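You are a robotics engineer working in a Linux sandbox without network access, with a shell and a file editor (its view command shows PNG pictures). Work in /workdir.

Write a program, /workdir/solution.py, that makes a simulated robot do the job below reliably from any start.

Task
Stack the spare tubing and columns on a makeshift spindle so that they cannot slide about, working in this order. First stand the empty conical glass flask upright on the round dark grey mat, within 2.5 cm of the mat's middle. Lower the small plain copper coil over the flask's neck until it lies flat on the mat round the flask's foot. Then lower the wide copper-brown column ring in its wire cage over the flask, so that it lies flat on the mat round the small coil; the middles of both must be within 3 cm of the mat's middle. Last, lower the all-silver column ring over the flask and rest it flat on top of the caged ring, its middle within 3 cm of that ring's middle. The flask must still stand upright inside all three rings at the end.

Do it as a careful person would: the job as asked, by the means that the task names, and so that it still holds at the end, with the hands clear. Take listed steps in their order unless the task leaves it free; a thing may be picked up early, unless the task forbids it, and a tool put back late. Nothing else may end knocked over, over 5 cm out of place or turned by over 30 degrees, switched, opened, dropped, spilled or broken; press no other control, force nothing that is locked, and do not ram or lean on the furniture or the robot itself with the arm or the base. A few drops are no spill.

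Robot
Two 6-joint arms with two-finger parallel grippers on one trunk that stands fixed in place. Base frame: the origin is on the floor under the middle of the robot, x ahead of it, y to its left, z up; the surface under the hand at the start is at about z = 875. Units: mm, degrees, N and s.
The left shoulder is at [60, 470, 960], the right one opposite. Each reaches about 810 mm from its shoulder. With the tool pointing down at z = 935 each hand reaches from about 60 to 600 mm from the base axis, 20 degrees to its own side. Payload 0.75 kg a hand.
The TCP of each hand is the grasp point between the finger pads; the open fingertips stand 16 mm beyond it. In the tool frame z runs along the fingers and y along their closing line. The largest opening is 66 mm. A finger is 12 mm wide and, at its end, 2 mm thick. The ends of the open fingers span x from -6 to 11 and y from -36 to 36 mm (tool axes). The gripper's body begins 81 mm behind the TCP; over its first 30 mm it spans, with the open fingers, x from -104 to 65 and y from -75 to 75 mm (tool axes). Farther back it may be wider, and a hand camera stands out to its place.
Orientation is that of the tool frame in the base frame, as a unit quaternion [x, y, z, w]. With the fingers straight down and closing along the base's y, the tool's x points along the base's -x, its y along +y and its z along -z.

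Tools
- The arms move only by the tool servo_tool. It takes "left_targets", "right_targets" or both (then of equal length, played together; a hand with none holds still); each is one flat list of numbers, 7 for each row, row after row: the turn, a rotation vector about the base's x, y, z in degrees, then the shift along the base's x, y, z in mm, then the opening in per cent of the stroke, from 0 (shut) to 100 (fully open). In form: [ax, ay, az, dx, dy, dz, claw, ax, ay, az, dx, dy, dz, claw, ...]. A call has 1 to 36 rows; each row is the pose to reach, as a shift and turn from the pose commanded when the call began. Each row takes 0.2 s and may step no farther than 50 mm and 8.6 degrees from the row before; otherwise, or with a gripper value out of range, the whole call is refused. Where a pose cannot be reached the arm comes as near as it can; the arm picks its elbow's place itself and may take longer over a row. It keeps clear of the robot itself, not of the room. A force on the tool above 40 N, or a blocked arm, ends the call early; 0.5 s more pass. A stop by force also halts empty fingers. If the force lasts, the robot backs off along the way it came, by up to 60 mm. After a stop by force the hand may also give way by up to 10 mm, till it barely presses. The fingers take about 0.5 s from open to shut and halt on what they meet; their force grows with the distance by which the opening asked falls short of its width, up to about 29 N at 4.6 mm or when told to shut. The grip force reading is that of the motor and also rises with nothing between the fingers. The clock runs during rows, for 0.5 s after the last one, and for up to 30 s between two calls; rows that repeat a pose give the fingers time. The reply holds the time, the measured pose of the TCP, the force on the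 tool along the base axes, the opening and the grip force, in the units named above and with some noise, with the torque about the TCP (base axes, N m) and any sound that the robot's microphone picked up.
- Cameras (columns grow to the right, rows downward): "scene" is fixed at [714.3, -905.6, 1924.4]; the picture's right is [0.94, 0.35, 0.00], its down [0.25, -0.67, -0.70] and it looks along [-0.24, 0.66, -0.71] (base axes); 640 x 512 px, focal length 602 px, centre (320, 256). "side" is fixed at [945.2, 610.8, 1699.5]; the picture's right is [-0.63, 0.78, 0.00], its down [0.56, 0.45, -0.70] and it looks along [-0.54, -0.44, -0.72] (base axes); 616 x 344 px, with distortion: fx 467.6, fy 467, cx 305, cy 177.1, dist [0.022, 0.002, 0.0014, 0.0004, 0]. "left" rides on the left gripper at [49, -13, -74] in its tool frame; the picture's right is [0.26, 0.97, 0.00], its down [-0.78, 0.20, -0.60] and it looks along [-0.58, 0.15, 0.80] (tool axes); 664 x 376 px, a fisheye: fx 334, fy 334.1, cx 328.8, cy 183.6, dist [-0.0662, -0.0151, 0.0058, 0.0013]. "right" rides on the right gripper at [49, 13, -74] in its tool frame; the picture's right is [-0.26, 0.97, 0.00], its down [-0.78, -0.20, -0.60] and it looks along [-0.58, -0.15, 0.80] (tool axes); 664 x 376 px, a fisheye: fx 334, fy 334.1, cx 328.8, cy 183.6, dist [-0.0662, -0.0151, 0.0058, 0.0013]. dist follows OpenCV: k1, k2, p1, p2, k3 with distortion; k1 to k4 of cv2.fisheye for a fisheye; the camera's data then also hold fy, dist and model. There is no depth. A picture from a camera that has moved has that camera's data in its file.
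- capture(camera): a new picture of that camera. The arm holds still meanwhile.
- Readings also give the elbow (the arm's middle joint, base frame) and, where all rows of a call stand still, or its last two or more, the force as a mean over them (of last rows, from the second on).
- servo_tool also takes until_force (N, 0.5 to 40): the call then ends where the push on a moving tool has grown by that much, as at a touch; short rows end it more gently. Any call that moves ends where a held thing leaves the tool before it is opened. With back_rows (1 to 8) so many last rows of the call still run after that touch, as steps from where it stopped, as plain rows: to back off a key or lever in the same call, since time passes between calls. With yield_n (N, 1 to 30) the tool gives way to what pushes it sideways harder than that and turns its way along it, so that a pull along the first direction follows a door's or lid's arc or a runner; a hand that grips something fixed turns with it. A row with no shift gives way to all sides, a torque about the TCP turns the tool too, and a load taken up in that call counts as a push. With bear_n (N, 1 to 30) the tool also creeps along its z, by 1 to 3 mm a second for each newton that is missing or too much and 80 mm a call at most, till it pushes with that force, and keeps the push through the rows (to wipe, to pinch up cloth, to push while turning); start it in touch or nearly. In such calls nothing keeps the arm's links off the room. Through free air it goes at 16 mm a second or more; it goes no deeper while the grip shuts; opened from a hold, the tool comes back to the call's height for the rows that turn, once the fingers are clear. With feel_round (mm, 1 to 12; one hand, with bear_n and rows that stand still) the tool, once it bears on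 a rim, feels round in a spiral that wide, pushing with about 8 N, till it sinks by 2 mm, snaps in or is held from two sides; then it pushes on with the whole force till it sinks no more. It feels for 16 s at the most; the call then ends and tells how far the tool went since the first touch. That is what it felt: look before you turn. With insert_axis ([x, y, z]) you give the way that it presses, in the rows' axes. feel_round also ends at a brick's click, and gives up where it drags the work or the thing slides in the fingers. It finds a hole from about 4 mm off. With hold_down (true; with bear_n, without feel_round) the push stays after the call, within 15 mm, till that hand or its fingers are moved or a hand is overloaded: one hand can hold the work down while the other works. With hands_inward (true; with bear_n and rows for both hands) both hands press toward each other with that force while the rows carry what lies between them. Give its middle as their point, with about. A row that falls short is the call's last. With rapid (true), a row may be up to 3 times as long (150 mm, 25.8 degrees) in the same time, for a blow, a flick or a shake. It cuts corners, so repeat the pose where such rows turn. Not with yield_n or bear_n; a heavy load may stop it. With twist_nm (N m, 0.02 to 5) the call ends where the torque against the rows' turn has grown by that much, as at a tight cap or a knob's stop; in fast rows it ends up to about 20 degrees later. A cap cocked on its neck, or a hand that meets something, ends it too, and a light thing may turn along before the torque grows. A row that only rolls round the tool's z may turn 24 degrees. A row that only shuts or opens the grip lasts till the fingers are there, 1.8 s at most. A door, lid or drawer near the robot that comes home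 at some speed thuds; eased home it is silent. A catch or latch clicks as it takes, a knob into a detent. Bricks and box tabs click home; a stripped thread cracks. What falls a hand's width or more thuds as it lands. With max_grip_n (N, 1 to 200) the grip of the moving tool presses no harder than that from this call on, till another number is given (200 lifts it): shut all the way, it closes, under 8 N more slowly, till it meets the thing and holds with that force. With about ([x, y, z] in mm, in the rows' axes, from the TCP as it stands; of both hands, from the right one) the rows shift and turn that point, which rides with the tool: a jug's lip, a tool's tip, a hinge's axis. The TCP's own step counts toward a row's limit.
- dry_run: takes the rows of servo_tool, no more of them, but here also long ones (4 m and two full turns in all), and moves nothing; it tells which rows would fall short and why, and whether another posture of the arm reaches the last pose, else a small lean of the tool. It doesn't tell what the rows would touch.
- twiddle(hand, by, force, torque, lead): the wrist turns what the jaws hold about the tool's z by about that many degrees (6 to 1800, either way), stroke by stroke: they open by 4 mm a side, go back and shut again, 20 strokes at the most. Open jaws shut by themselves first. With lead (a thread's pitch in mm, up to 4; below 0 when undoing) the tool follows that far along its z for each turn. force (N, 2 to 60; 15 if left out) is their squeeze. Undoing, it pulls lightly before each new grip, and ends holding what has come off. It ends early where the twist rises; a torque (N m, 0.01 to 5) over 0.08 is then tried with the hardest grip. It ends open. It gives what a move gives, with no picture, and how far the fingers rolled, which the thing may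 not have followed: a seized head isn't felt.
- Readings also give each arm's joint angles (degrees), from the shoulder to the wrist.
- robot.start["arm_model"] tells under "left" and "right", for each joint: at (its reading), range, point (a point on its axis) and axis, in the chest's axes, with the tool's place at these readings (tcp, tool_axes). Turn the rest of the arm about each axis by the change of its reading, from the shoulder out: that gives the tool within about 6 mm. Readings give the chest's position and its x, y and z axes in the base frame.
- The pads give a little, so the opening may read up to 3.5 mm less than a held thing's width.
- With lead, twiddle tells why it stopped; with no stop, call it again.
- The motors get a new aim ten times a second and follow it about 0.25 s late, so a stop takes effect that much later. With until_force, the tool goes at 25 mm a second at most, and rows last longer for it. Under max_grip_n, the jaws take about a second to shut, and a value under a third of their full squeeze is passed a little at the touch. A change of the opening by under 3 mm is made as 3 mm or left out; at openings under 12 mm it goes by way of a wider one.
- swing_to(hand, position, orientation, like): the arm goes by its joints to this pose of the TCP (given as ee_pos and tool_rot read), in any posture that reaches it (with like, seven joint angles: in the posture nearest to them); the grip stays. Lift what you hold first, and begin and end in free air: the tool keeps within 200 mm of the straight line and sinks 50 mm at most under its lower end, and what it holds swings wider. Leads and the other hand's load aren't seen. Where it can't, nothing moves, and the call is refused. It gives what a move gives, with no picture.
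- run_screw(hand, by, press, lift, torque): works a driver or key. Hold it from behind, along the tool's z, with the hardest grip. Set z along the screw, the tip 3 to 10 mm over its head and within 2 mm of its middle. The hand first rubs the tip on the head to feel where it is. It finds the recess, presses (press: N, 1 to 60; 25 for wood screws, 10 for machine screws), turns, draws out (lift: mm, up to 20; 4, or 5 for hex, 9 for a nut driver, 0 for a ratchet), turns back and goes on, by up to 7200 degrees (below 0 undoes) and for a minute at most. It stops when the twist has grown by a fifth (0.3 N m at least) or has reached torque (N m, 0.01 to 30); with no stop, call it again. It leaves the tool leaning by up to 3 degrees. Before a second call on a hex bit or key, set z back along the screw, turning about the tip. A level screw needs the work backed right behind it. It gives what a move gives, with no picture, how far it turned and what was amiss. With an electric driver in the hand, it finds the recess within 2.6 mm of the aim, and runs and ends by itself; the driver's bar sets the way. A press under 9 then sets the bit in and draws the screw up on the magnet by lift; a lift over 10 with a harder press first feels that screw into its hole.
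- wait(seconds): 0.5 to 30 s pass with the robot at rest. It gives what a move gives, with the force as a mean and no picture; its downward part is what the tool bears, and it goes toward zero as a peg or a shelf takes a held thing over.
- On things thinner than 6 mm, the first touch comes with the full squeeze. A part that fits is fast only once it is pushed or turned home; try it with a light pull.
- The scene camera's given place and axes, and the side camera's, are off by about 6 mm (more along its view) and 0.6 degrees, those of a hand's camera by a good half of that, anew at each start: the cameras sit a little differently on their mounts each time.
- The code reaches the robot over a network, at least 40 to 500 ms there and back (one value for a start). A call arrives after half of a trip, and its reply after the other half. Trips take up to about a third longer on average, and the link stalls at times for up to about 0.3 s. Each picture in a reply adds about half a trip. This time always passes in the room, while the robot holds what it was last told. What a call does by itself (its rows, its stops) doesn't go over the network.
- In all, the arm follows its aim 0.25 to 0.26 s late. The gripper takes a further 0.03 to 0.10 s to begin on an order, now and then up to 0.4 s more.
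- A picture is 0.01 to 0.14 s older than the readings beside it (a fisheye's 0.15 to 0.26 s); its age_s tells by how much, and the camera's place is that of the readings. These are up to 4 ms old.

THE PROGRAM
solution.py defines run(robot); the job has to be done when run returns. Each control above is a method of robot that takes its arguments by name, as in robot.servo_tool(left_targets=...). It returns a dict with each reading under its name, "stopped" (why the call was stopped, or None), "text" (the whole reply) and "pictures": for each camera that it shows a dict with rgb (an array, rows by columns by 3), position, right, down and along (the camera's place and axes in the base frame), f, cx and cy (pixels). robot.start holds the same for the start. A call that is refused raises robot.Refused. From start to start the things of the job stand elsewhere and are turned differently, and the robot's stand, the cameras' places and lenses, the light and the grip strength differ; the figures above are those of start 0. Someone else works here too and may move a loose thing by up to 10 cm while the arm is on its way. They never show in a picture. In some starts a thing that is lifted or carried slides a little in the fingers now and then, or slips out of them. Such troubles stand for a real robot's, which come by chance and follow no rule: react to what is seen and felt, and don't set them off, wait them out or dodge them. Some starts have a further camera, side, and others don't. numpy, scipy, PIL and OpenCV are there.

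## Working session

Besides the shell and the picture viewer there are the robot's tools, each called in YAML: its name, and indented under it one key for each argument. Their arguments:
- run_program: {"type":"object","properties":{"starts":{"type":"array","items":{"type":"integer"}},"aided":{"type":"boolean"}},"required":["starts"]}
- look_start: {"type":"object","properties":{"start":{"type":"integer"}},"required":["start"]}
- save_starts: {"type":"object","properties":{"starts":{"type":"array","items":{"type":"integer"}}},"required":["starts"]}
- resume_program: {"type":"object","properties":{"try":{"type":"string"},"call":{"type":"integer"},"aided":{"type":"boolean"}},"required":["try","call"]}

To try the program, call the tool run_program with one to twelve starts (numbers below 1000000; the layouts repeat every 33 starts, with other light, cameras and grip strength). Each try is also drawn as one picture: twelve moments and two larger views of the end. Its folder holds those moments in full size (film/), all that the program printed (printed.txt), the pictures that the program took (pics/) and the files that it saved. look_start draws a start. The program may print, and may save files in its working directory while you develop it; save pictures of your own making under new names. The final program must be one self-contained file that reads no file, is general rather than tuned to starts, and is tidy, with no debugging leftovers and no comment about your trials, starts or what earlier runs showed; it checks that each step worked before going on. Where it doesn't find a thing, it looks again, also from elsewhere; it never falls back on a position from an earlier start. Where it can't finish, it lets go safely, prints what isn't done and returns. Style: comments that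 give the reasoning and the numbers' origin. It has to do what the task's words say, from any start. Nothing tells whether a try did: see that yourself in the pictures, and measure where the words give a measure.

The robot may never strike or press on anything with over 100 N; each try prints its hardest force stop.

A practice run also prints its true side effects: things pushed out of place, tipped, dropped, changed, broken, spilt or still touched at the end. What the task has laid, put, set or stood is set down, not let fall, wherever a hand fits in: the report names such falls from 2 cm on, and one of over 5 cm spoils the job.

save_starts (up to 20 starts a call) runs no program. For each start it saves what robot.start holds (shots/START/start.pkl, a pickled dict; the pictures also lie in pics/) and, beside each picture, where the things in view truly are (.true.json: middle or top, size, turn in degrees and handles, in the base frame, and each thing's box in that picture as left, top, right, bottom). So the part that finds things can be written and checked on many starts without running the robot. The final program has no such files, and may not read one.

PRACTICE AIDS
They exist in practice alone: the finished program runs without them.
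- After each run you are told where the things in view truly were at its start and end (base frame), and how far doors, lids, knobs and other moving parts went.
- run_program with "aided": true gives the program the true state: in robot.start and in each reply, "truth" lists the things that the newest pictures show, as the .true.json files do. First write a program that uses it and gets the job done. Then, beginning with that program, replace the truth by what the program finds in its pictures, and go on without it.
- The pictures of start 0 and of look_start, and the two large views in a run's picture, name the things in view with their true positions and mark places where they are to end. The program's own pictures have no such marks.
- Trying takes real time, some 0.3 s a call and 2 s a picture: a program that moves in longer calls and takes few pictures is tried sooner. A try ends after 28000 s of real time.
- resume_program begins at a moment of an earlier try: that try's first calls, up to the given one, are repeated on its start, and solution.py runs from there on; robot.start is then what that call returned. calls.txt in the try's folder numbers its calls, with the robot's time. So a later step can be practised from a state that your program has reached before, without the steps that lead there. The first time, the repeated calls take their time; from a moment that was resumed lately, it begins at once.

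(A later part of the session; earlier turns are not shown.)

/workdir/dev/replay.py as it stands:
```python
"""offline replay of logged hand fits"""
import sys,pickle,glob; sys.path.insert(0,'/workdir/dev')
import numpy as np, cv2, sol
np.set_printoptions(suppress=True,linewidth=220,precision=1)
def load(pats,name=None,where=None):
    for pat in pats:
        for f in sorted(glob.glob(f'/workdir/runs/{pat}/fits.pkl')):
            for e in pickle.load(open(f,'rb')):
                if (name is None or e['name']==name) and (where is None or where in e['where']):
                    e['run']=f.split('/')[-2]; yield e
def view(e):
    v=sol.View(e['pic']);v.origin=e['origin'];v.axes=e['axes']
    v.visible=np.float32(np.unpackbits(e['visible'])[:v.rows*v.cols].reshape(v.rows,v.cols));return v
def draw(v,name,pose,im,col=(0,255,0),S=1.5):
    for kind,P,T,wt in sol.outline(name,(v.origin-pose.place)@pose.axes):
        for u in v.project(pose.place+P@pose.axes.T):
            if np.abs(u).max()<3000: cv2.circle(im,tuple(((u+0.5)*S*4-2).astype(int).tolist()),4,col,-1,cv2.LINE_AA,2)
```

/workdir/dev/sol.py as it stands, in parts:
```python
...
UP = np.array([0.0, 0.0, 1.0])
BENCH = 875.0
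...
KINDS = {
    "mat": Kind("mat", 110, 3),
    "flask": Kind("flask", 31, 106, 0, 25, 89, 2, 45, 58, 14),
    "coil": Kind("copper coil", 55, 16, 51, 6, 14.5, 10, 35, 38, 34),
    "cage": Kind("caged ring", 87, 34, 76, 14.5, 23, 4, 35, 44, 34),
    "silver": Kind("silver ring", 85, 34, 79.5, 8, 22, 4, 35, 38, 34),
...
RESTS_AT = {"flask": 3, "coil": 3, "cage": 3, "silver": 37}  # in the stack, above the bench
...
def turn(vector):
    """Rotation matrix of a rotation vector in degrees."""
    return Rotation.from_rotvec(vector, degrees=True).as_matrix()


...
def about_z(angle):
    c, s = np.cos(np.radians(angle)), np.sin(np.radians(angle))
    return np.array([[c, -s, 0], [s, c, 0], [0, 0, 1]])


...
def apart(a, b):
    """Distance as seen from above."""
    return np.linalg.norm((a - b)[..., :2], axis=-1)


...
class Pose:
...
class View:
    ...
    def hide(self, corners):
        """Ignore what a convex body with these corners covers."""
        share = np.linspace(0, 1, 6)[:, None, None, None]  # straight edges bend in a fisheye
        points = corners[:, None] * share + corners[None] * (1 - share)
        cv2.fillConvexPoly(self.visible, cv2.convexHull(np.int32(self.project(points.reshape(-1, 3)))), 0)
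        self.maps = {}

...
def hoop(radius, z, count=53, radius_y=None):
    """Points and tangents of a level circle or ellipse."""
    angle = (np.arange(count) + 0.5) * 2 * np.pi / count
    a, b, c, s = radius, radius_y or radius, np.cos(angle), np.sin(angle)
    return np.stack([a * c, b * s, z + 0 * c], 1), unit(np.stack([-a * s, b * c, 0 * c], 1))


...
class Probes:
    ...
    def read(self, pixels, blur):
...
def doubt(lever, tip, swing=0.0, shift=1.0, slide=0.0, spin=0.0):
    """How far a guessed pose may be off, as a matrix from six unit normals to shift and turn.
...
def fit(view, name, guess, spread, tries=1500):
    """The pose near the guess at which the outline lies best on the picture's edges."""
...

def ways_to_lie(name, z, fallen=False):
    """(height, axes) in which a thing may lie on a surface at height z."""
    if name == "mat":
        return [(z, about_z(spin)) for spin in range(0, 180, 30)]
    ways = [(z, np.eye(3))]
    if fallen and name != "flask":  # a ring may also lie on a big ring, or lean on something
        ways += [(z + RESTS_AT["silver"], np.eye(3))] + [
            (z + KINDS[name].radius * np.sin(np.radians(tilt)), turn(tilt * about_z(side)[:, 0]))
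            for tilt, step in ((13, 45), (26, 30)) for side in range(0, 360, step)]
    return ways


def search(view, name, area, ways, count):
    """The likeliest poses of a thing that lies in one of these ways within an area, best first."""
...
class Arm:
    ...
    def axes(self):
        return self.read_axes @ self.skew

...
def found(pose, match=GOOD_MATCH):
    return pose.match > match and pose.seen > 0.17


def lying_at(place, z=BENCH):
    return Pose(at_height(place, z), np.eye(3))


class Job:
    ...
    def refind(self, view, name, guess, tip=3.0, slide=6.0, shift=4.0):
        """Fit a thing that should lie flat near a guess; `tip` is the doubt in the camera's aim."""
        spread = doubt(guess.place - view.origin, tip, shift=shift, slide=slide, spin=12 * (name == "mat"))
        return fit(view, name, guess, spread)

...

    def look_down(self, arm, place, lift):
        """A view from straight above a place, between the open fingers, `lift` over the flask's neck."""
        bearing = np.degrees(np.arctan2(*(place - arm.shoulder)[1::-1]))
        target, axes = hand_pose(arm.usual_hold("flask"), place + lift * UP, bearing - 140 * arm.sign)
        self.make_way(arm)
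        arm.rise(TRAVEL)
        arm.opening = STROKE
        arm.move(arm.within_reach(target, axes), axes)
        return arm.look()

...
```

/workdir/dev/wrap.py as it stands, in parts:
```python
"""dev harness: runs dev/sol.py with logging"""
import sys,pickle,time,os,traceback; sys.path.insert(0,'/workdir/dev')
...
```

View /tmp/a.png

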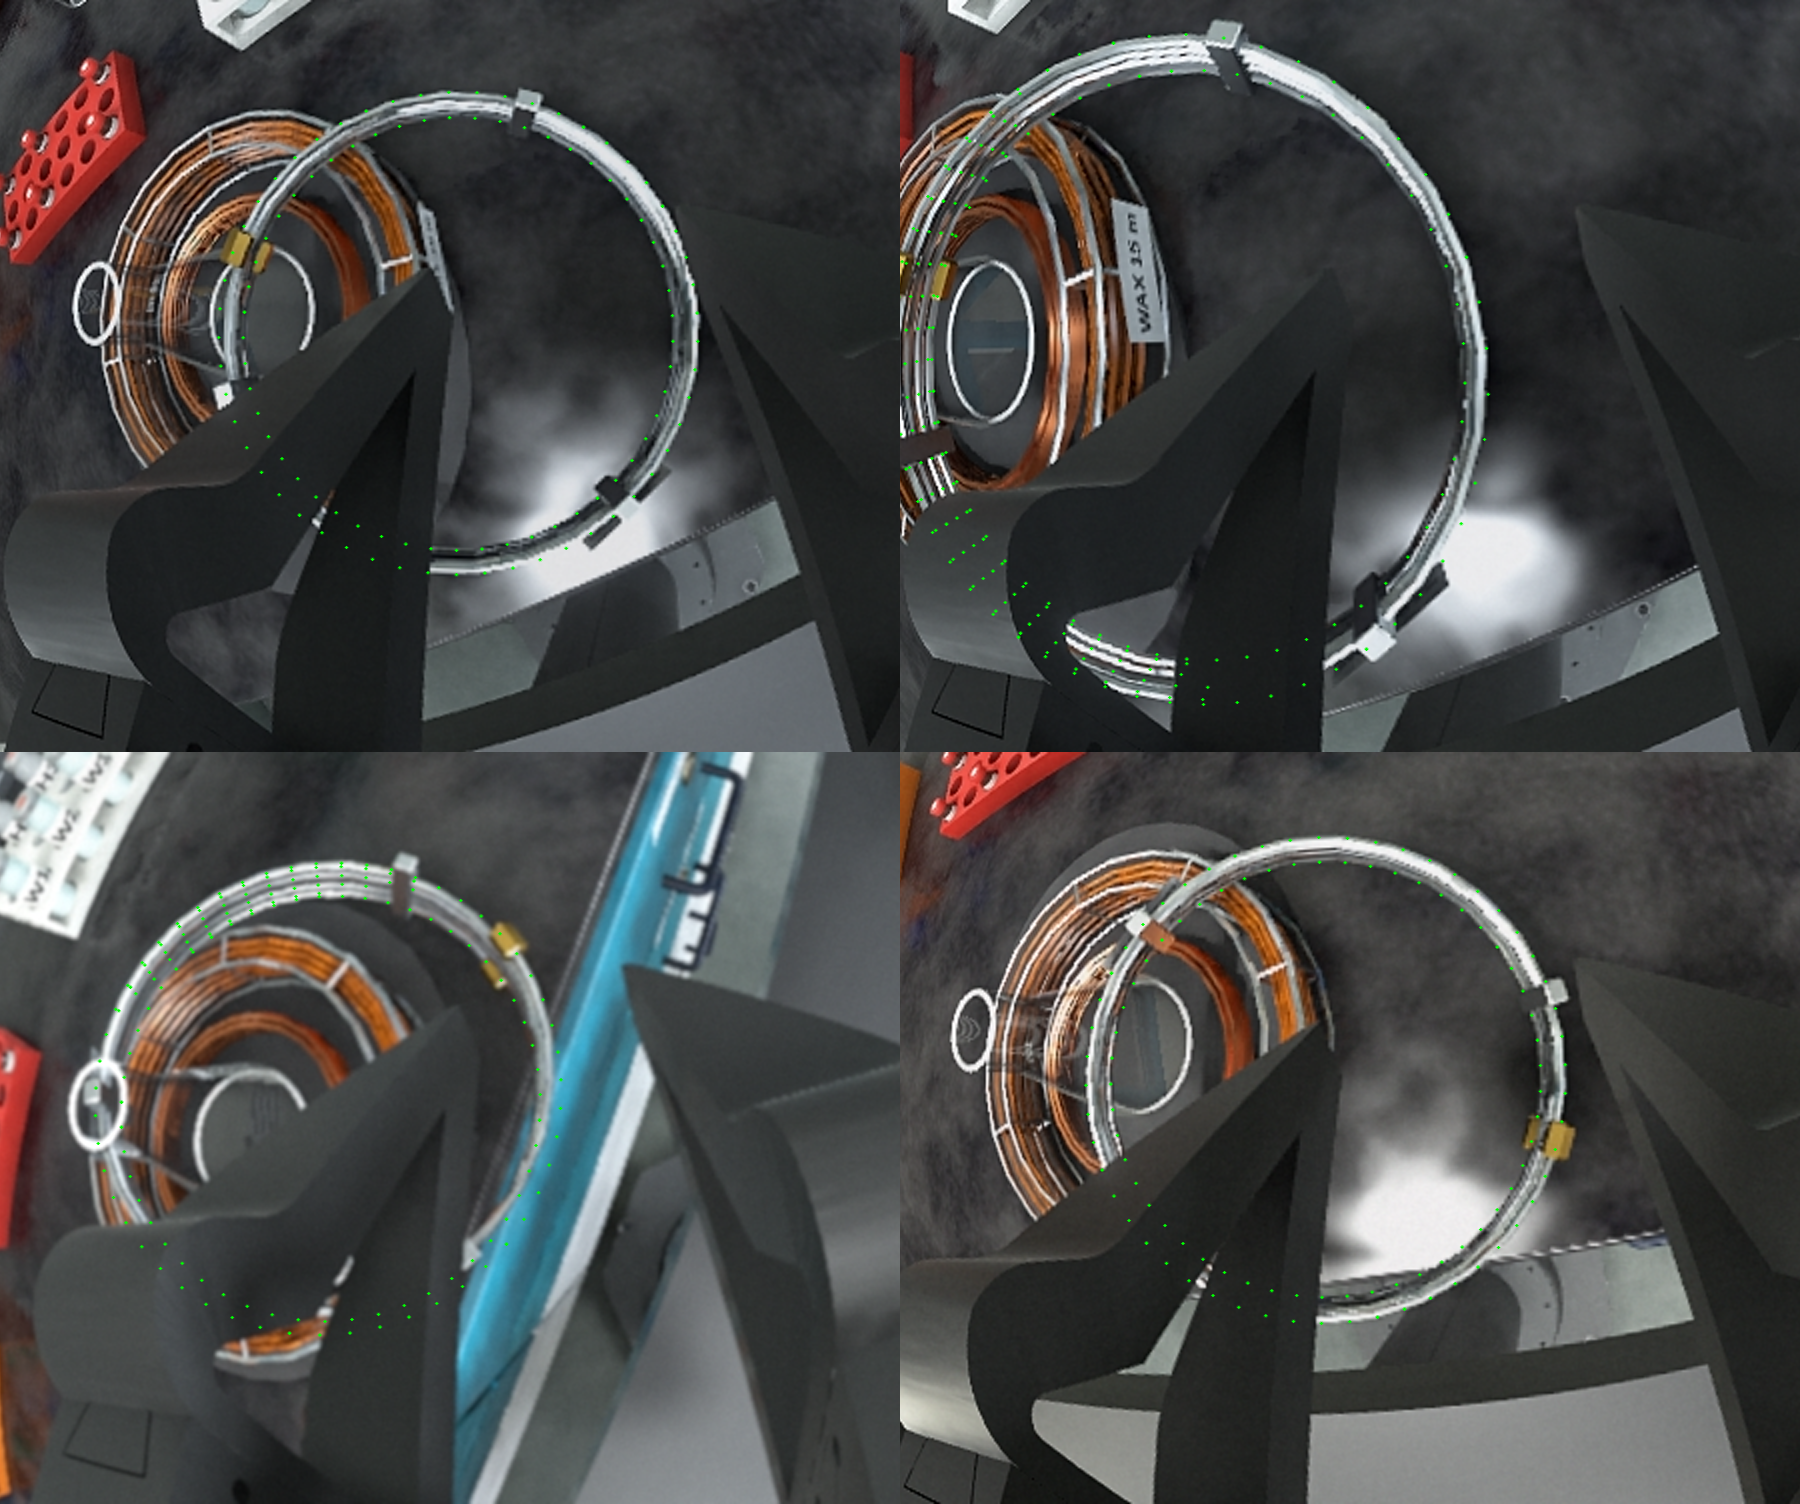

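```bash
cd /workdir; python - <<'E'
s=open('dev/sol.py').read()
def rep(a,b):
    global s
    assert s.count(a)==1,(a,s.count(a))
    s=s.replace(a,b)
rep('''    if fallen and name != "flask":  # a ring may also lie on a big ring, or lean on something
        ways += [(z + RESTS_AT["silver"], np.eye(3))] + [
            (z + KINDS[name].radius * np.sin(np.radians(tilt)), turn(tilt * about_z(side)[:, 0]))
            for tilt, step in ((13, 45), (26, 30)) for side in range(0, 360, step)]
    return ways
''','''    for tilt, step in ((13, 45), (26, 30)) if leaning else ():  # with its lowest edge on that surface
        height = z + KINDS[name].radius * np.sin(np.radians(tilt))
        ways += [(height, turn(tilt * about_z(side)[:, 0])) for side in range(0, 360, step)]
    return ways
''')
rep('def ways_to_lie(name, z, fallen=False):','def ways_to_lie(name, z, leaning=False):')
rep('''    def look_down(self, arm, place, lift):
''','''    def find_fallen(self, view, name, guess):
        """The same for a ring that has fallen, and so may lie or lean on something."""
        on_top = None
        if name == "silver" and "cage" in self.pile:  # the cage's wires would pass for it
            cage = self.refind(view, "cage", self.things["cage"], slide=10)
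            on_top = self.refind(view, name, Pose(cage.place + 34 * cage.axes[:, 2], cage.axes), 1, 12, 2)
            view.hide(drum(cage, 89, DRUM))
        area = guess.place[:2] + np.array([[-130], [130]])
        hits = [guess] + search(view, name, area, ways_to_lie(name, BENCH, leaning=True), 3)
        for tip in (6, 3):
            hits = [fit(view, name, hit, doubt(UP, tip, shift=tip), 3000) for hit in hits]
        pose = max(hits, key=lambda p: p.match * min(p.seen, 0.4))
        # The silver ring tips off the cage only when it is over 33 mm off its middle.
        return on_top if on_top and not (found(pose) and apart(pose.place, cage.place) > 33) else pose

    def look_down(self, arm, place, lift):
''')
rep('''def lying_at(place, z=BENCH):
''','''DRUM = 34


def drum(pose, radius, height):
    """Corners of a body that takes in a round thing."""
    return pose.place + np.vstack([hoop(radius, z, 16)[0] for z in (0, height)]) @ pose.axes.T


def lying_at(place, z=BENCH):
''')
open('dev/sol.py','w').write(s)
E
cat > dev/t20.py <<'E'
from replay import *
import time
seen=set();sol.DRUM=int(sys.argv[1])
J=sol.Job.__new__(sol.Job)
for e in load(sys.argv[3:],None,'sight'):
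    n=e['name'];t=e['truth'].get(n)
    if n not in sys.argv[2] or (e['run'],e['id']) in seen: continue
    seen.add((e['run'],e['id']))
    c=np.array(t['centre']);mat=np.array(e['truth']['mat']['centre'])
    if sol.apart(c,mat)>170 or sol.apart(c,e['guess'][0])>70: continue
    v=view(e);t0=time.time()
    J.pile=['flask','coil','cage'] if n=='silver' else ['flask'];k=np.array(e['truth']['cage']['centre'])
    J.things={'cage':sol.lying_at(k+[5,-5,0],878)}
    p=J.find_fallen(v,n,sol.lying_at(e['guess'][0]))
    mid=p.place+p.axes[:,2]*sol.KINDS[n].height/2
    print(e['run'][4:],e['id'],n,'off',int(sol.apart(c,mat)),'tilt',t['tilt'],'camz',round(v.origin[2]),'%.0fs'%(time.time()-t0),'->',mid-c,'tilt %.0f m %.2f s %.2f'%(p.tilt,p.match,p.seen),flush=True)
E
cd dev; (timeout 560 python t20.py 34 silver '019_*' > /tmp/o34.txt &  timeout 560 python t20.py 66 silver '019_*' > /tmp/o66.txt; wait); paste /tmp/o34.txt <(sed 's/.*->//' /tmp/o66.txt)
```

```text
start49 193 silver off 101 tilt 18 camz 1117 10s -> [15.9  0.  -1.7] tilt 21 m 0.46 s 0.42	 [15.9  0.1 -1.6] tilt 21 m 0.46 s 0.42
start49 195 silver off 101 tilt 18 camz 1023 15s -> [14.6  4.5 -3.4] tilt 10 m 0.39 s 0.27	 [14.6  4.5 -3.4] tilt 10 m 0.39 s 0.27
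start49 197 silver off 101 tilt 18 camz 977 13s -> [79.3 82.6  7.4] tilt 1 m 0.22 s 0.19	 [79.3 82.6  7.4] tilt 1 m 0.22 s 0.19
start50 180 silver off 109 tilt 17 camz 1129 8s -> [-11.5   1.2  13.1] tilt 22 m 0.22 s 0.52	 [-11.5   1.2  13.1] tilt 22 m 0.22 s 0.52
start50 182 silver off 109 tilt 17 camz 1043 11s -> [-7.8  1.4  6.5] tilt 8 m 0.31 s 0.30	 [-7.8  1.4  6.5] tilt 8 m 0.31 s 0.30
start51 178 silver off 64 tilt 23 camz 1118 7s -> [ 0.4 10.4  3.4] tilt 28 m 0.29 s 0.61	 [ 0.3 11.   4. ] tilt 28 m 0.28 s 0.46
start52 188 silver off 25 tilt 0 camz 1113 8s -> [ 2.   0.4 -3.3] tilt 2 m 0.30 s 0.54	 [ 2.   0.4 -3.3] tilt 2 m 0.30 s 0.54
start52 191 silver off 25 tilt 0 camz 1045 14s -> [ 0.3  1.5 -1.6] tilt 2 m 0.30 s 0.50	 [ 0.3  1.5 -1.6] tilt 2 m 0.30 s 0.50
start52 194 silver off 25 tilt 0 camz 1114 7s -> [ 2.3  0.4 -2.8] tilt 2 m 0.28 s 0.58	 [ 2.3  0.4 -2.8] tilt 2 m 0.28 s 0.58
start52 197 silver off 25 tilt 0 camz 1059 9s -> [ 1.8  1.4 -2.3] tilt 2 m 0.23 s 0.57	 [ 1.8  1.4 -2.3] tilt 2 m 0.23 s 0.57
start52 199 silver off 25 tilt 0 camz 1016 11s -> [ 30.8  71.1 -31.4] tilt 13 m 0.30 s 0.32	 [ 1.1  2.2 -2.2] tilt 1 m 0.35 s 0.54
start53 160 silver off 117 tilt 18 camz 1124 9s -> [-6.  10.5  1.3] tilt 10 m 0.31 s 0.42	 [-6.  10.5  1.3] tilt 10 m 0.31 s 0.42
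start53 162 silver off 117 tilt 18 camz 1032 13s -> [-7.3  8.2 -1. ] tilt 10 m 0.34 s 0.31	 [-7.4  8.2 -1. ] tilt 10 m 0.34 s 0.31
start53 164 silver off 117 tilt 18 camz 977 14s -> [-6.2  8.2 -9.1] tilt 6 m 0.24 s 0.23	 [-6.2  8.2 -9.1] tilt 6 m 0.24 s 0.23
start54 157 silver off 8 tilt 0 camz 1120 9s -> [ 2.4 -3.1  2.3] tilt 0 m 0.30 s 0.59	 [ 2.4 -3.1  2.3] tilt 0 m 0.30 s 0.59
start54 164 silver off 6 tilt 0 camz 1125 9s -> [ -5.1 -12.4  -6.3] tilt 5 m 0.32 s 0.56	 [ -5.1 -12.4  -6.3] tilt 5 m 0.32 s 0.56
start54 170 silver off 6 tilt 0 camz 1111 10s -> [  1.8 -10.6   7.9] tilt 3 m 0.42 s 0.47	 [  1.8 -10.6   7.9] tilt 3 m 0.42 s 0.47
start54 173 silver off 6 tilt 0 camz 1113 9s -> [-2.  -6.7  6.7] tilt 1 m 0.32 s 0.58	 [-2.  -6.7  6.7] tilt 1 m 0.32 s 0.58
start54 175 silver off 6 tilt 0 camz 1076 13s -> [-3.1 -7.1  5.6] tilt 1 m 0.36 s 0.58	 [-3.1 -7.1  5.6] tilt 1 m 0.36 s 0.58
start54 178 silver off 6 tilt 0 camz 1026 15s -> [-5.  -6.6  5.5] tilt 1 m 0.37 s 0.56	 [-5.  -6.6  5.5] tilt 1 m 0.37 s 0.56
```

```bash
cd /workdir; ls; ls dev; cat dev/provoke.json; wc -l dev/sol.py; sed -n 1,420p dev/sol.py
```

```text
dev
pics
runs
shots
solution.py
start0
__pycache__
arm2.py
base.py
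c1.png
c2.png
c3.png
c4.png
crops.py
f_cage.png
f_coil.png
f_flask.png
f_silver.png
fit1.pkl
fl.py
fric.py
grip.py
lg.sh
m1.png
m2.png
mont.py
o1.txt
o2.txt
plan1.py
provoke.json
reach.py
replay.py
rs.py
sol.py
sol_010.py
sol_012.py
sol_016.py
st1.py
stub.py
summ.py
t1.py
t10.py
t11.py
t12.py
t13.py
t14.py
t15.py
t16.py
t17.py
t18.py
t2.py
t20.py
t21.py
t3.py
t4.py
t5.py
t6.py
t7.py
t8.py
t9.py
v2.py
vis.py
wrap.py
{"drop":["coil","cage","silver"],"salt":1}
1182 dev/sol.py
"""Stand the flask on the mat, then lower the coil, the caged ring and the silver ring over it.

Seeing: each thing is a few circles of known size.  Their outline is drawn into a picture and
moved until it lies on the picture's edges, which gives the thing's place and tilt from one view.
The fixed cameras tell roughly where things are; everything that has to be exact is measured with
the hand's camera, the held thing and its goal in the same picture, so that the errors of the
arm's readings cancel.

Units are mm and degrees, in the base frame.  A thing's place is the middle of its underside.
"""
from dataclasses import dataclass

import cv2
import numpy as np
from scipy.spatial.transform import Rotation

UP = np.array([0.0, 0.0, 1.0])
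BENCH = 875.0
BENCH_AREA = np.array([[200.0, -700.0], [680.0, 700.0]])  # all that the hands can reach of it
TRAVEL = BENCH + 160  # TCP height at which the whole hand clears the flask and the racks


@dataclass(frozen=True)
class Kind:
    label: str
    radius: float
    height: float
    wall: float = 0  # radius at which the fingers pinch it (0: across its axis)
    width: float = 0  # what the opening reads when they do
    grip_height: float = 0  # height of the pinched spot above the underside
    grip_depth: float = 0  # how far beyond the TCP that spot lies between the pads
    lean: float = 0  # the hand leans back by this much, about its closing line
    opening: float = 0  # opening on the way in
    headroom: float = 0  # it is carried this far over other things, and 6 mm farther over the bench


# The gripper's body begins 97 mm above the fingertips and the flask is 106 mm tall, so an upright
# hand could not take a ring down to the mat.  Leaning by 35 degrees moves the body past the neck,
# points the hand's camera straight down and adds reach.  All are taken deep, so that a slide does
# not lose them: the fingertips' lowest corner ends 5 to 9 mm above a ring's underside.
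# The arm sags by up to 12 mm on a long way, and a ring may slide down in the fingers by 20.  The
# flask is kept lower still: if it slips, it has to land before its neck is out of the fingers.
KINDS = {
    "mat": Kind("mat", 110, 3),
    "flask": Kind("flask", 31, 106, 0, 25, 89, 2, 45, 58, 14),
    "coil": Kind("copper coil", 55, 16, 51, 6, 14.5, 10, 35, 38, 34),
    "cage": Kind("caged ring", 87, 34, 76, 14.5, 23, 4, 35, 44, 34),
    "silver": Kind("silver ring", 85, 34, 79.5, 8, 22, 4, 35, 38, 34),
}
ORDER = ("flask", "coil", "cage", "silver")
RESTS_AT = {"flask": 3, "coil": 3, "cage": 3, "silver": 37}  # in the stack, above the bench


class Setback(Exception):
    """A step did not work, but may when it is tried again."""


# ---------------------------------------------------------------------------------- geometry

def unit(v):
    return v / np.linalg.norm(v, axis=-1, keepdims=True)


def turn(vector):
    """Rotation matrix of a rotation vector in degrees."""
    return Rotation.from_rotvec(vector, degrees=True).as_matrix()


def turn_vector(matrix):
    return Rotation.from_matrix(matrix).as_rotvec(degrees=True)


def about_z(angle):
    c, s = np.cos(np.radians(angle)), np.sin(np.radians(angle))
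    return np.array([[c, -s, 0], [s, c, 0], [0, 0, 1]])


def about_y(angle):
    c, s = np.cos(np.radians(angle)), np.sin(np.radians(angle))
    return np.array([[c, 0, s], [0, 1, 0], [-s, 0, c]])


def between(a, b):
    """The shortest turn, as a rotation vector, that takes direction a to direction b."""
    axis = np.cross(a, b)
    size = np.linalg.norm(axis)
    return axis / (size + 1e-12) * np.degrees(np.arctan2(size, a @ b))


def apart(a, b):
    """Distance as seen from above."""
    return np.linalg.norm((a - b)[..., :2], axis=-1)


def at_height(place, z):
    return np.array([place[0], place[1], z])


@dataclass
class Pose:
    place: np.ndarray
    axes: np.ndarray
    match: float = 0.0  # how well the visible part of the outline lies on edges, 0 to about 0.6
    seen: float = 0.0  # share of the outline that is in view

    @property
    def tilt(self):
        return np.linalg.norm(between(self.axes[:, 2], UP))

    @property
    def evidence(self):
        return self.match * self.seen

    def moved(self, place, axes):
        """This pose, given in the frame (place, axes), in that frame's parent."""
        return Pose(place + axes @ self.place, axes @ self.axes, self.match, self.seen)

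    def within(self, place, axes):
        return Pose((self.place - place) @ axes, axes.T @ self.axes, self.match, self.seen)


# ------------------------------------------------------------------------------------ seeing

# For each kind of edge: the channel it shows in, the contrast (grey levels) under which it fades
# out, the smoothing along it (pixels), and the number of directions told apart in steps of 22.5
# degrees (16 where it matters which side is the brighter one).
CUES = {
    "wire": ("white", 8, 1.5, 8),
    "copper": ("copper", 8, 2.0, 16),
    "bright": ("white", 12, 2.0, 16),
    "step": ("grey", 2, 3.5, 8),
}
PIXELS_PER_MM = 1.4  # near edges are sought in a shrunk picture, where a wire is about 3 px wide


class View:
    """A picture with its camera, and maps of where edges of each kind and direction lie."""

    def __init__(self, picture):
        self.origin = np.array(picture["position"], float)
        axes = np.array([picture["right"], picture["down"], picture["along"]], float).T
        self.axes = Rotation.from_matrix(axes).as_matrix()
        self.focal = np.float32([picture["f"], picture.get("fy", picture["f"])])
        self.middle = np.float32([picture["cx"], picture["cy"]])
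        self.dist = picture.get("dist")
        self.fisheye = picture.get("model") == "fisheye"
        rgb = np.float32(picture["rgb"])
        self.rows, self.cols = rgb.shape[:2]

        # Bench, robot and floor are grey, so the dull pixels tell the colour cast.
        sample = rgb[::4, ::4].reshape(-1, 3)
        high, low = sample.max(1), sample.min(1)
        dull = sample[(low > 20) & (high < 130) & (high < 1.6 * low)]
        if len(dull) > 100:
            rgb = rgb / np.median(dull / dull.mean(1, keepdims=True), 0)
        red, green, blue = np.moveaxis(rgb, 2, 0)
        # Seen from straight above, a lamp can bleach copper to white, so there white counts too.
        self.channels = {"grey": (red + green + blue) / 3,
                         "white": (green + 2 * blue) / 3,  # steel and glass are bright, copper dark
                         "copper": np.maximum(red - blue * (0.5 if self.fisheye else 1), 0)}

        self.visible = np.zeros((self.rows, self.cols), np.float32)
        self.visible[3:-3, 3:-3] = 1
        if self.fisheye:  # black beyond its image circle
            v, u = np.mgrid[:self.rows, :self.cols]
            self.visible[np.hypot(u - self.middle[0], v - self.middle[1]) > 0.985 * self.focal[0]] = 0
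        self.maps = {}

    def project(self, points):
        x, y, z = np.moveaxis(np.float32((points - self.origin) @ self.axes), -1, 0)
        if self.fisheye:
            k1, k2, k3, k4 = map(float, self.dist)
            r = np.hypot(x, y) + 1e-6
            angle = np.arctan2(r, z)
            a2 = np.minimum(angle * angle, 2)
            scale = angle * (1 + a2 * (k1 + a2 * (k2 + a2 * (k3 + a2 * k4)))) / r
            x, y = x * scale, y * scale
        else:
            x, y = x / np.maximum(z, 1), y / np.maximum(z, 1)
            if self.dist is not None:
                k1, k2, p1, p2, k3 = map(float, self.dist)
                r2 = np.minimum(x * x + y * y, 2)
                scale = 1 + r2 * (k1 + r2 * (k2 + r2 * k3))
                x, y = (x * scale + 2 * p1 * x * y + p2 * (r2 + 2 * x * x),
                        y * scale + 2 * p2 * x * y + p1 * (r2 + 2 * y * y))
        return np.stack([x, y], -1) * self.focal + self.middle

    def rotate(self, rotation, pivot):
        self.origin = pivot + rotation @ (self.origin - pivot)
        self.axes = rotation @ self.axes

    def hide(self, corners):
        """Ignore what a convex body with these corners covers."""
        share = np.linspace(0, 1, 6)[:, None, None, None]  # straight edges bend in a fisheye
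        points = corners[:, None] * share + corners[None] * (1 - share)
        cv2.fillConvexPoly(self.visible, cv2.convexHull(np.int32(self.project(points.reshape(-1, 3)))), 0)
        self.maps = {}

    def edges(self, cue, level, blur):
        """One map for each direction, in the picture shrunk by sqrt(2) ** level.

        With blur None, an edge reads near 1 whatever its contrast.  Otherwise that map is blurred
        and its local mean taken off, so that mere clutter scores nothing.
        """
        key = (cue, level, blur)
        if key not in self.maps:
            size = tuple(round(n / 2 ** (level / 2)) for n in (self.cols, self.rows))
            visible = np.float32(cv2.resize(self.visible, size, interpolation=cv2.INTER_AREA) > 0.99)
            visible[:2] = visible[-2:] = 0
            if blur is None:
                image = cv2.resize(self.channels[CUES[cue][0]], size, interpolation=cv2.INTER_AREA)
                maps = [edge_map(image, cue, 22.5 * way) for way in range(CUES[cue][3])]
            else:
                window = (2 * int(3 * blur + 6) + 1,) * 2
                maps = [((cv2.GaussianBlur(m, (0, 0), blur) if blur else m) - cv2.blur(m, window))
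                        * float(np.hypot(1, 0.6 * blur)) for m in self.edges(cue, level, None)]
            self.maps[key] = np.array(maps) * visible
        return self.maps[key]


def edge_map(image, cue, direction):
    _, floor, along, _ = CUES[cue]
    c, s = np.cos(np.radians(direction)), np.sin(np.radians(direction))
    v, u = np.mgrid[-5:6, -5:6]

    def stroke(offset):
        kernel = np.exp(-0.5 * (((u * c + v * s - offset) / 0.65) ** 2 + ((v * c - u * s) / along) ** 2))
        return np.float32(kernel / kernel.sum())

    if cue == "wire":  # brighter than both of its sides
        line = cv2.filter2D(image, -1, stroke(0)[1:-1, 1:-1])
        sides = [cv2.warpAffine(line, np.array([[1, 0, d * c], [0, 1, d * s]]), line.shape[::-1],
                                borderMode=cv2.BORDER_REPLICATE) for d in (-2, 2)]
        strength = line - np.maximum(*sides)
    else:
        strength = cv2.filter2D(image, -1, stroke(1) - stroke(-1))
    strength = np.abs(strength) if cue == "step" else np.maximum(strength, 0)
    return strength / (cv2.dilate(strength, np.ones((5, 5), np.uint8)) + floor)


def hoop(radius, z, count=53, radius_y=None):
    """Points and tangents of a level circle or ellipse."""
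    angle = (np.arange(count) + 0.5) * 2 * np.pi / count
    a, b, c, s = radius, radius_y or radius, np.cos(angle), np.sin(angle)
    return np.stack([a * c, b * s, z + 0 * c], 1), unit(np.stack([-a * s, b * c, 0 * c], 1))


def band_edges(cue, radii, heights, tube, eye, weights, count=53):
    """Outer and inner silhouette of a wound band whose corner turns have these radii and heights."""
    corners = np.array([hoop(r, z, count)[0] for r in radii for z in heights])
    tangents = hoop(1, 0, count)[1]
    parts = []
    for side, weight in zip((1, -1), weights):
        outward = unit(np.cross(corners.mean(0) - eye, tangents)) * side
        farthest = np.argmax(np.sum(corners * outward, 2), 0)
        parts.append((cue, corners[farthest, np.arange(count)] + tube * outward, tangents * side, weight))
    return parts


def outline(name, eye):
    """What shows of a thing from this eye (in the thing's frame): (cue, points, tangents, weight).

    The sizes are the things' own, measured in pictures from known distances.
    """
    def facing(points, tangents):  # +1 where the eye looks square at a wall's outside, -1 its inside
        return np.sum(unit(eye - points) * np.cross(tangents, UP), 1)

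    if name == "mat":  # slightly oval
        return [("step", *hoop(100.7, 2, 120, 109.7), 1)]
    if name == "flask":  # of the glass only the foot's rim and the lip stand out
        return [("wire", *hoop(28.9, 1.3, 40), 1), ("wire", *hoop(12.75, 103.6, 28), 1)]
    if name == "coil":
        return band_edges("copper", (49.65, 52.95), (1.6, 13.4), 1.6, eye, (1, 0.6))
    if name == "cage":  # two wire hoops on top, two below where the winding does not hide them
        parts = band_edges("copper", (74, 82.5), (4, 30), 0, eye, (0.5, 0.5), 31)
        for radius, side in ((71.4, -1), (85, 1)):
            points, tangents = hoop(radius, 1.2)
            shows = side * facing(points, tangents) > 0.15
            parts += [("wire", *hoop(radius, 33.3), 1), ("wire", points[shows], tangents[shows], 0.6)]
        return parts
    heights = 5 + 6.15 * np.arange(4)  # the silver ring's turns, told apart only from near and aside
    parts = band_edges("bright", (79.7,), heights, 1.4, eye, (1, 1))
    for z in heights:
        points, tangents = hoop(79.7, z)
        shows = np.abs(facing(points, tangents)) > np.maximum(0.5, np.linalg.norm(eye - points, axis=1) / 500)
        parts.append(("wire", points[shows], tangents[shows], 0.5))
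    return parts


class Probes:
    """A thing's outline as sample points in one view, good for poses near the given one."""

    def __init__(self, view, name, place, axes):
        self.view, self.groups = view, []
        points, weights, normals = [], [], []
        for cue, part, tangents, weight in outline(name, (view.origin - place) @ axes):
            world, along = place + part @ axes.T, tangents @ axes.T
            normal = unit(view.project(world + along) - view.project(world - along))[:, ::-1] * [1, -1]
            way = np.round(np.arctan2(normal[:, 1], normal[:, 0]) * 8 / np.pi).astype(int) % CUES[cue][3]
            scale = view.focal[0] / np.linalg.norm(world - view.origin, axis=1) / PIXELS_PER_MM
            levels = np.clip(np.round(2 * np.log2(scale)), 0, 4).astype(int)
            self.groups += [(cue, level, len(weights) + np.flatnonzero(levels == level), way[levels == level])
                            for level in set(levels.tolist())]
            points.append(part)
            normals.append(normal * 2 ** (levels[:, None] / 2))
            weights += [weight] * len(part)
        self.points, self.normals = np.vstack(points), np.float32(np.vstack(normals))
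        self.weights = np.float32(weights) / np.float32(sum(weights))

    def pixels(self, places, axes):
        return self.view.project(places[..., None, :] + self.points @ np.swapaxes(axes, -1, -2))

    def read(self, pixels, blur):
        values = np.empty(pixels.shape[:2], np.float32)
        for cue, level, index, way in self.groups:
            maps = self.view.edges(cue, level, blur)
            _, rows, cols = maps.shape
            u = (pixels[:, index, 0] + 0.5) * (cols / self.view.cols) - 0.5
            v = np.clip((pixels[:, index, 1] + 0.5) * (rows / self.view.rows) - 0.5, 0, rows - 1)
            values[:, index] = cv2.remap(maps.reshape(-1, cols), u, v + np.float32(way * rows), cv2.INTER_LINEAR)
        return values

    def score(self, places, axes, blur):
        return self.read(self.pixels(places, axes), blur) @ self.weights

    def seen(self, place, axes):
        visible = cv2.remap(self.view.visible, self.pixels(place, axes)[None], None, cv2.INTER_NEAREST)
        return float(visible[0] @ self.weights)


def doubt(lever, tip, swing=0.0, shift=1.0, slide=0.0, spin=0.0):
    """How far a guessed pose may be off, as a matrix from six unit normals to shift and turn.

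    The thing may tip and swing (degrees) about a pivot from which it lies at `lever`, shift any
    way, slide level (mm) and spin about its own axis.  All are standard deviations.
    """
    causes = np.zeros((6, 9))
    causes[:3, :3] = np.cross(np.diag(np.radians([tip, tip, swing])), lever).T
    causes[3:5, :2] = np.eye(2) * tip
    causes[:3, 3:6] = np.diag([np.hypot(shift, slide)] * 2 + [shift])
    causes[3:, 6:] = np.diag([0.05, 0.05, spin + 0.05])
    return np.linalg.cholesky(causes @ causes.T)


def fit(view, name, guess, spread, tries=1500):
    """The pose near the guess at which the outline lies best on the picture's edges."""
    def poses(z):
        x = z @ spread.T
        return guess.place + x[:, :3], turn(x[:, 3:] * [1, 1, 0]) @ guess.axes @ turn(x[:, 3:] * [0, 0, 1])

    # Parallel wires make many near misses, so many starts are drawn and the best followed together.
    z = np.random.default_rng(0).normal(0, 1.2, (tries, 6))
    z[0] = 0
    probes = Probes(view, name, guess.place, guess.axes)
    z = z[[0, *np.argsort(-probes.score(*poses(z), 3))[:max(6, tries // 40)]]]
    for reaches, keep in (((4, 3, 3, 2, 2, 2, 1.5, 1.5, 1.5, 1, 1, 1), 6),
                          ((2, 1.5, 1.5, 1, 1, 1, 1, 1, 0.75, 0.75, 0.75), 1)):
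        places, axes = poses(z[0] + 0.1 * np.eye(7, 6, -1))
        probes = Probes(view, name, places[0], axes[0])
        pixels = probes.pixels(places, axes)
        slopes = np.sum((pixels[1:] - pixels[0]) * probes.normals, 2) / np.sum(probes.normals ** 2, 1) / 0.1
        for reach in reaches:
            # Each probe is pulled across its edge to what lies within reach; least squares does the rest.
            steps = np.linspace(-2 * reach, 2 * reach, int(4 * reach) + 1, dtype=np.float32)
            pixels = probes.pixels(*poses(z)) + steps[:, None, None, None] * probes.normals
            pull = probes.read(pixels.reshape(-1, *pixels.shape[2:]), None).reshape(pixels.shape[:3]) ** 3
            pull *= np.exp(-0.5 * (steps / reach) ** 2)[:, None, None]
            total = pull.sum(0)
            offset = np.tensordot(steps, pull, 1) / (total + 1e-6)
            weight = total / (total + 0.15) * probes.weights * 600 / reach ** 2
            stiffness = (slopes * weight[:, None]) @ slopes.T + np.eye(6)
            z = z + 1.6 * np.linalg.solve(stiffness, ((weight * offset) @ slopes.T - z)[..., None])[..., 0]
        z = z[np.argsort(0.0005 * np.sum(z * z, 1) - probes.score(*poses(z), 0))[:keep]]
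    places, axes = poses(z)
    probes = Probes(view, name, places[0], axes[0])
    seen = probes.seen(places[0], axes[0])
    return Pose(places[0], axes[0], float(probes.score(places, axes, 0)[0]) / max(seen, 0.2), seen)


def ways_to_lie(name, z, leaning=False):
    """(height, axes) in which a thing may lie on a surface at height z."""
    if name == "mat":
        return [(z, about_z(spin)) for spin in range(0, 180, 30)]
    ways = [(z, np.eye(3))]
    for tilt, step in ((13, 45), (26, 30)) if leaning else ():  # with its lowest edge on that surface
        height = z + KINDS[name].radius * np.sin(np.radians(tilt))
        ways += [(height, turn(tilt * about_z(side)[:, 0])) for side in range(0, 360, step)]
    return ways


def search(view, name, area, ways, count):
    """The likeliest poses of a thing that lies in one of these ways within an area, best first."""
    distance = np.linalg.norm(at_height(area.mean(0), BENCH) - view.origin)
    step = max(3.0, 1.6 * distance / view.focal[0])  # under two pixels
    blur = 2 if view.fisheye else 0.8  # a hand's camera is aimed less exactly; blur drowns faint edges
    n = max(8, int(0.12 * distance / step))  # the outline hardly changes over a tile this wide
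    offsets = (np.arange(n) - (n - 1) / 2) * step
    tile = np.array([(x, y, 0) for x in offsets for y in offsets])
    places, turns, scores = [], [], []
    for x in np.arange(area[0, 0], area[1, 0], n * step) + n * step / 2:
        for y in np.arange(area[0, 1], area[1, 1], n * step) + n * step / 2:
            for z, axes in ways:
                middle = np.array([x, y, z])
                places.append(middle + tile)
                turns += [axes] * len(tile)
                scores.append(Probes(view, name, middle, axes).score(middle + tile, axes, blur))
    places, scores = np.vstack(places), np.concatenate(scores)
    best = []
    for _ in range(count):
        i = np.argmax(scores)
        best.append(Pose(places[i], turns[i]))
        scores[apart(places, places[i]) < 20] = -1
    return best


# -------------------------------------------------------------------------------------- arms

UPPER_ARM, FOREARM, WRIST = 305.8, 300.0, 199.7  # link lengths, from the arm model
SHOULDER_OFFSET = 11.2  # the upper arm's slant at a shoulder reading of 0
FRICTION = np.array([0.1, 0.85, 0.35, 0.1, 0.1, 0.1])  # each joint stops this far short of its aim
```

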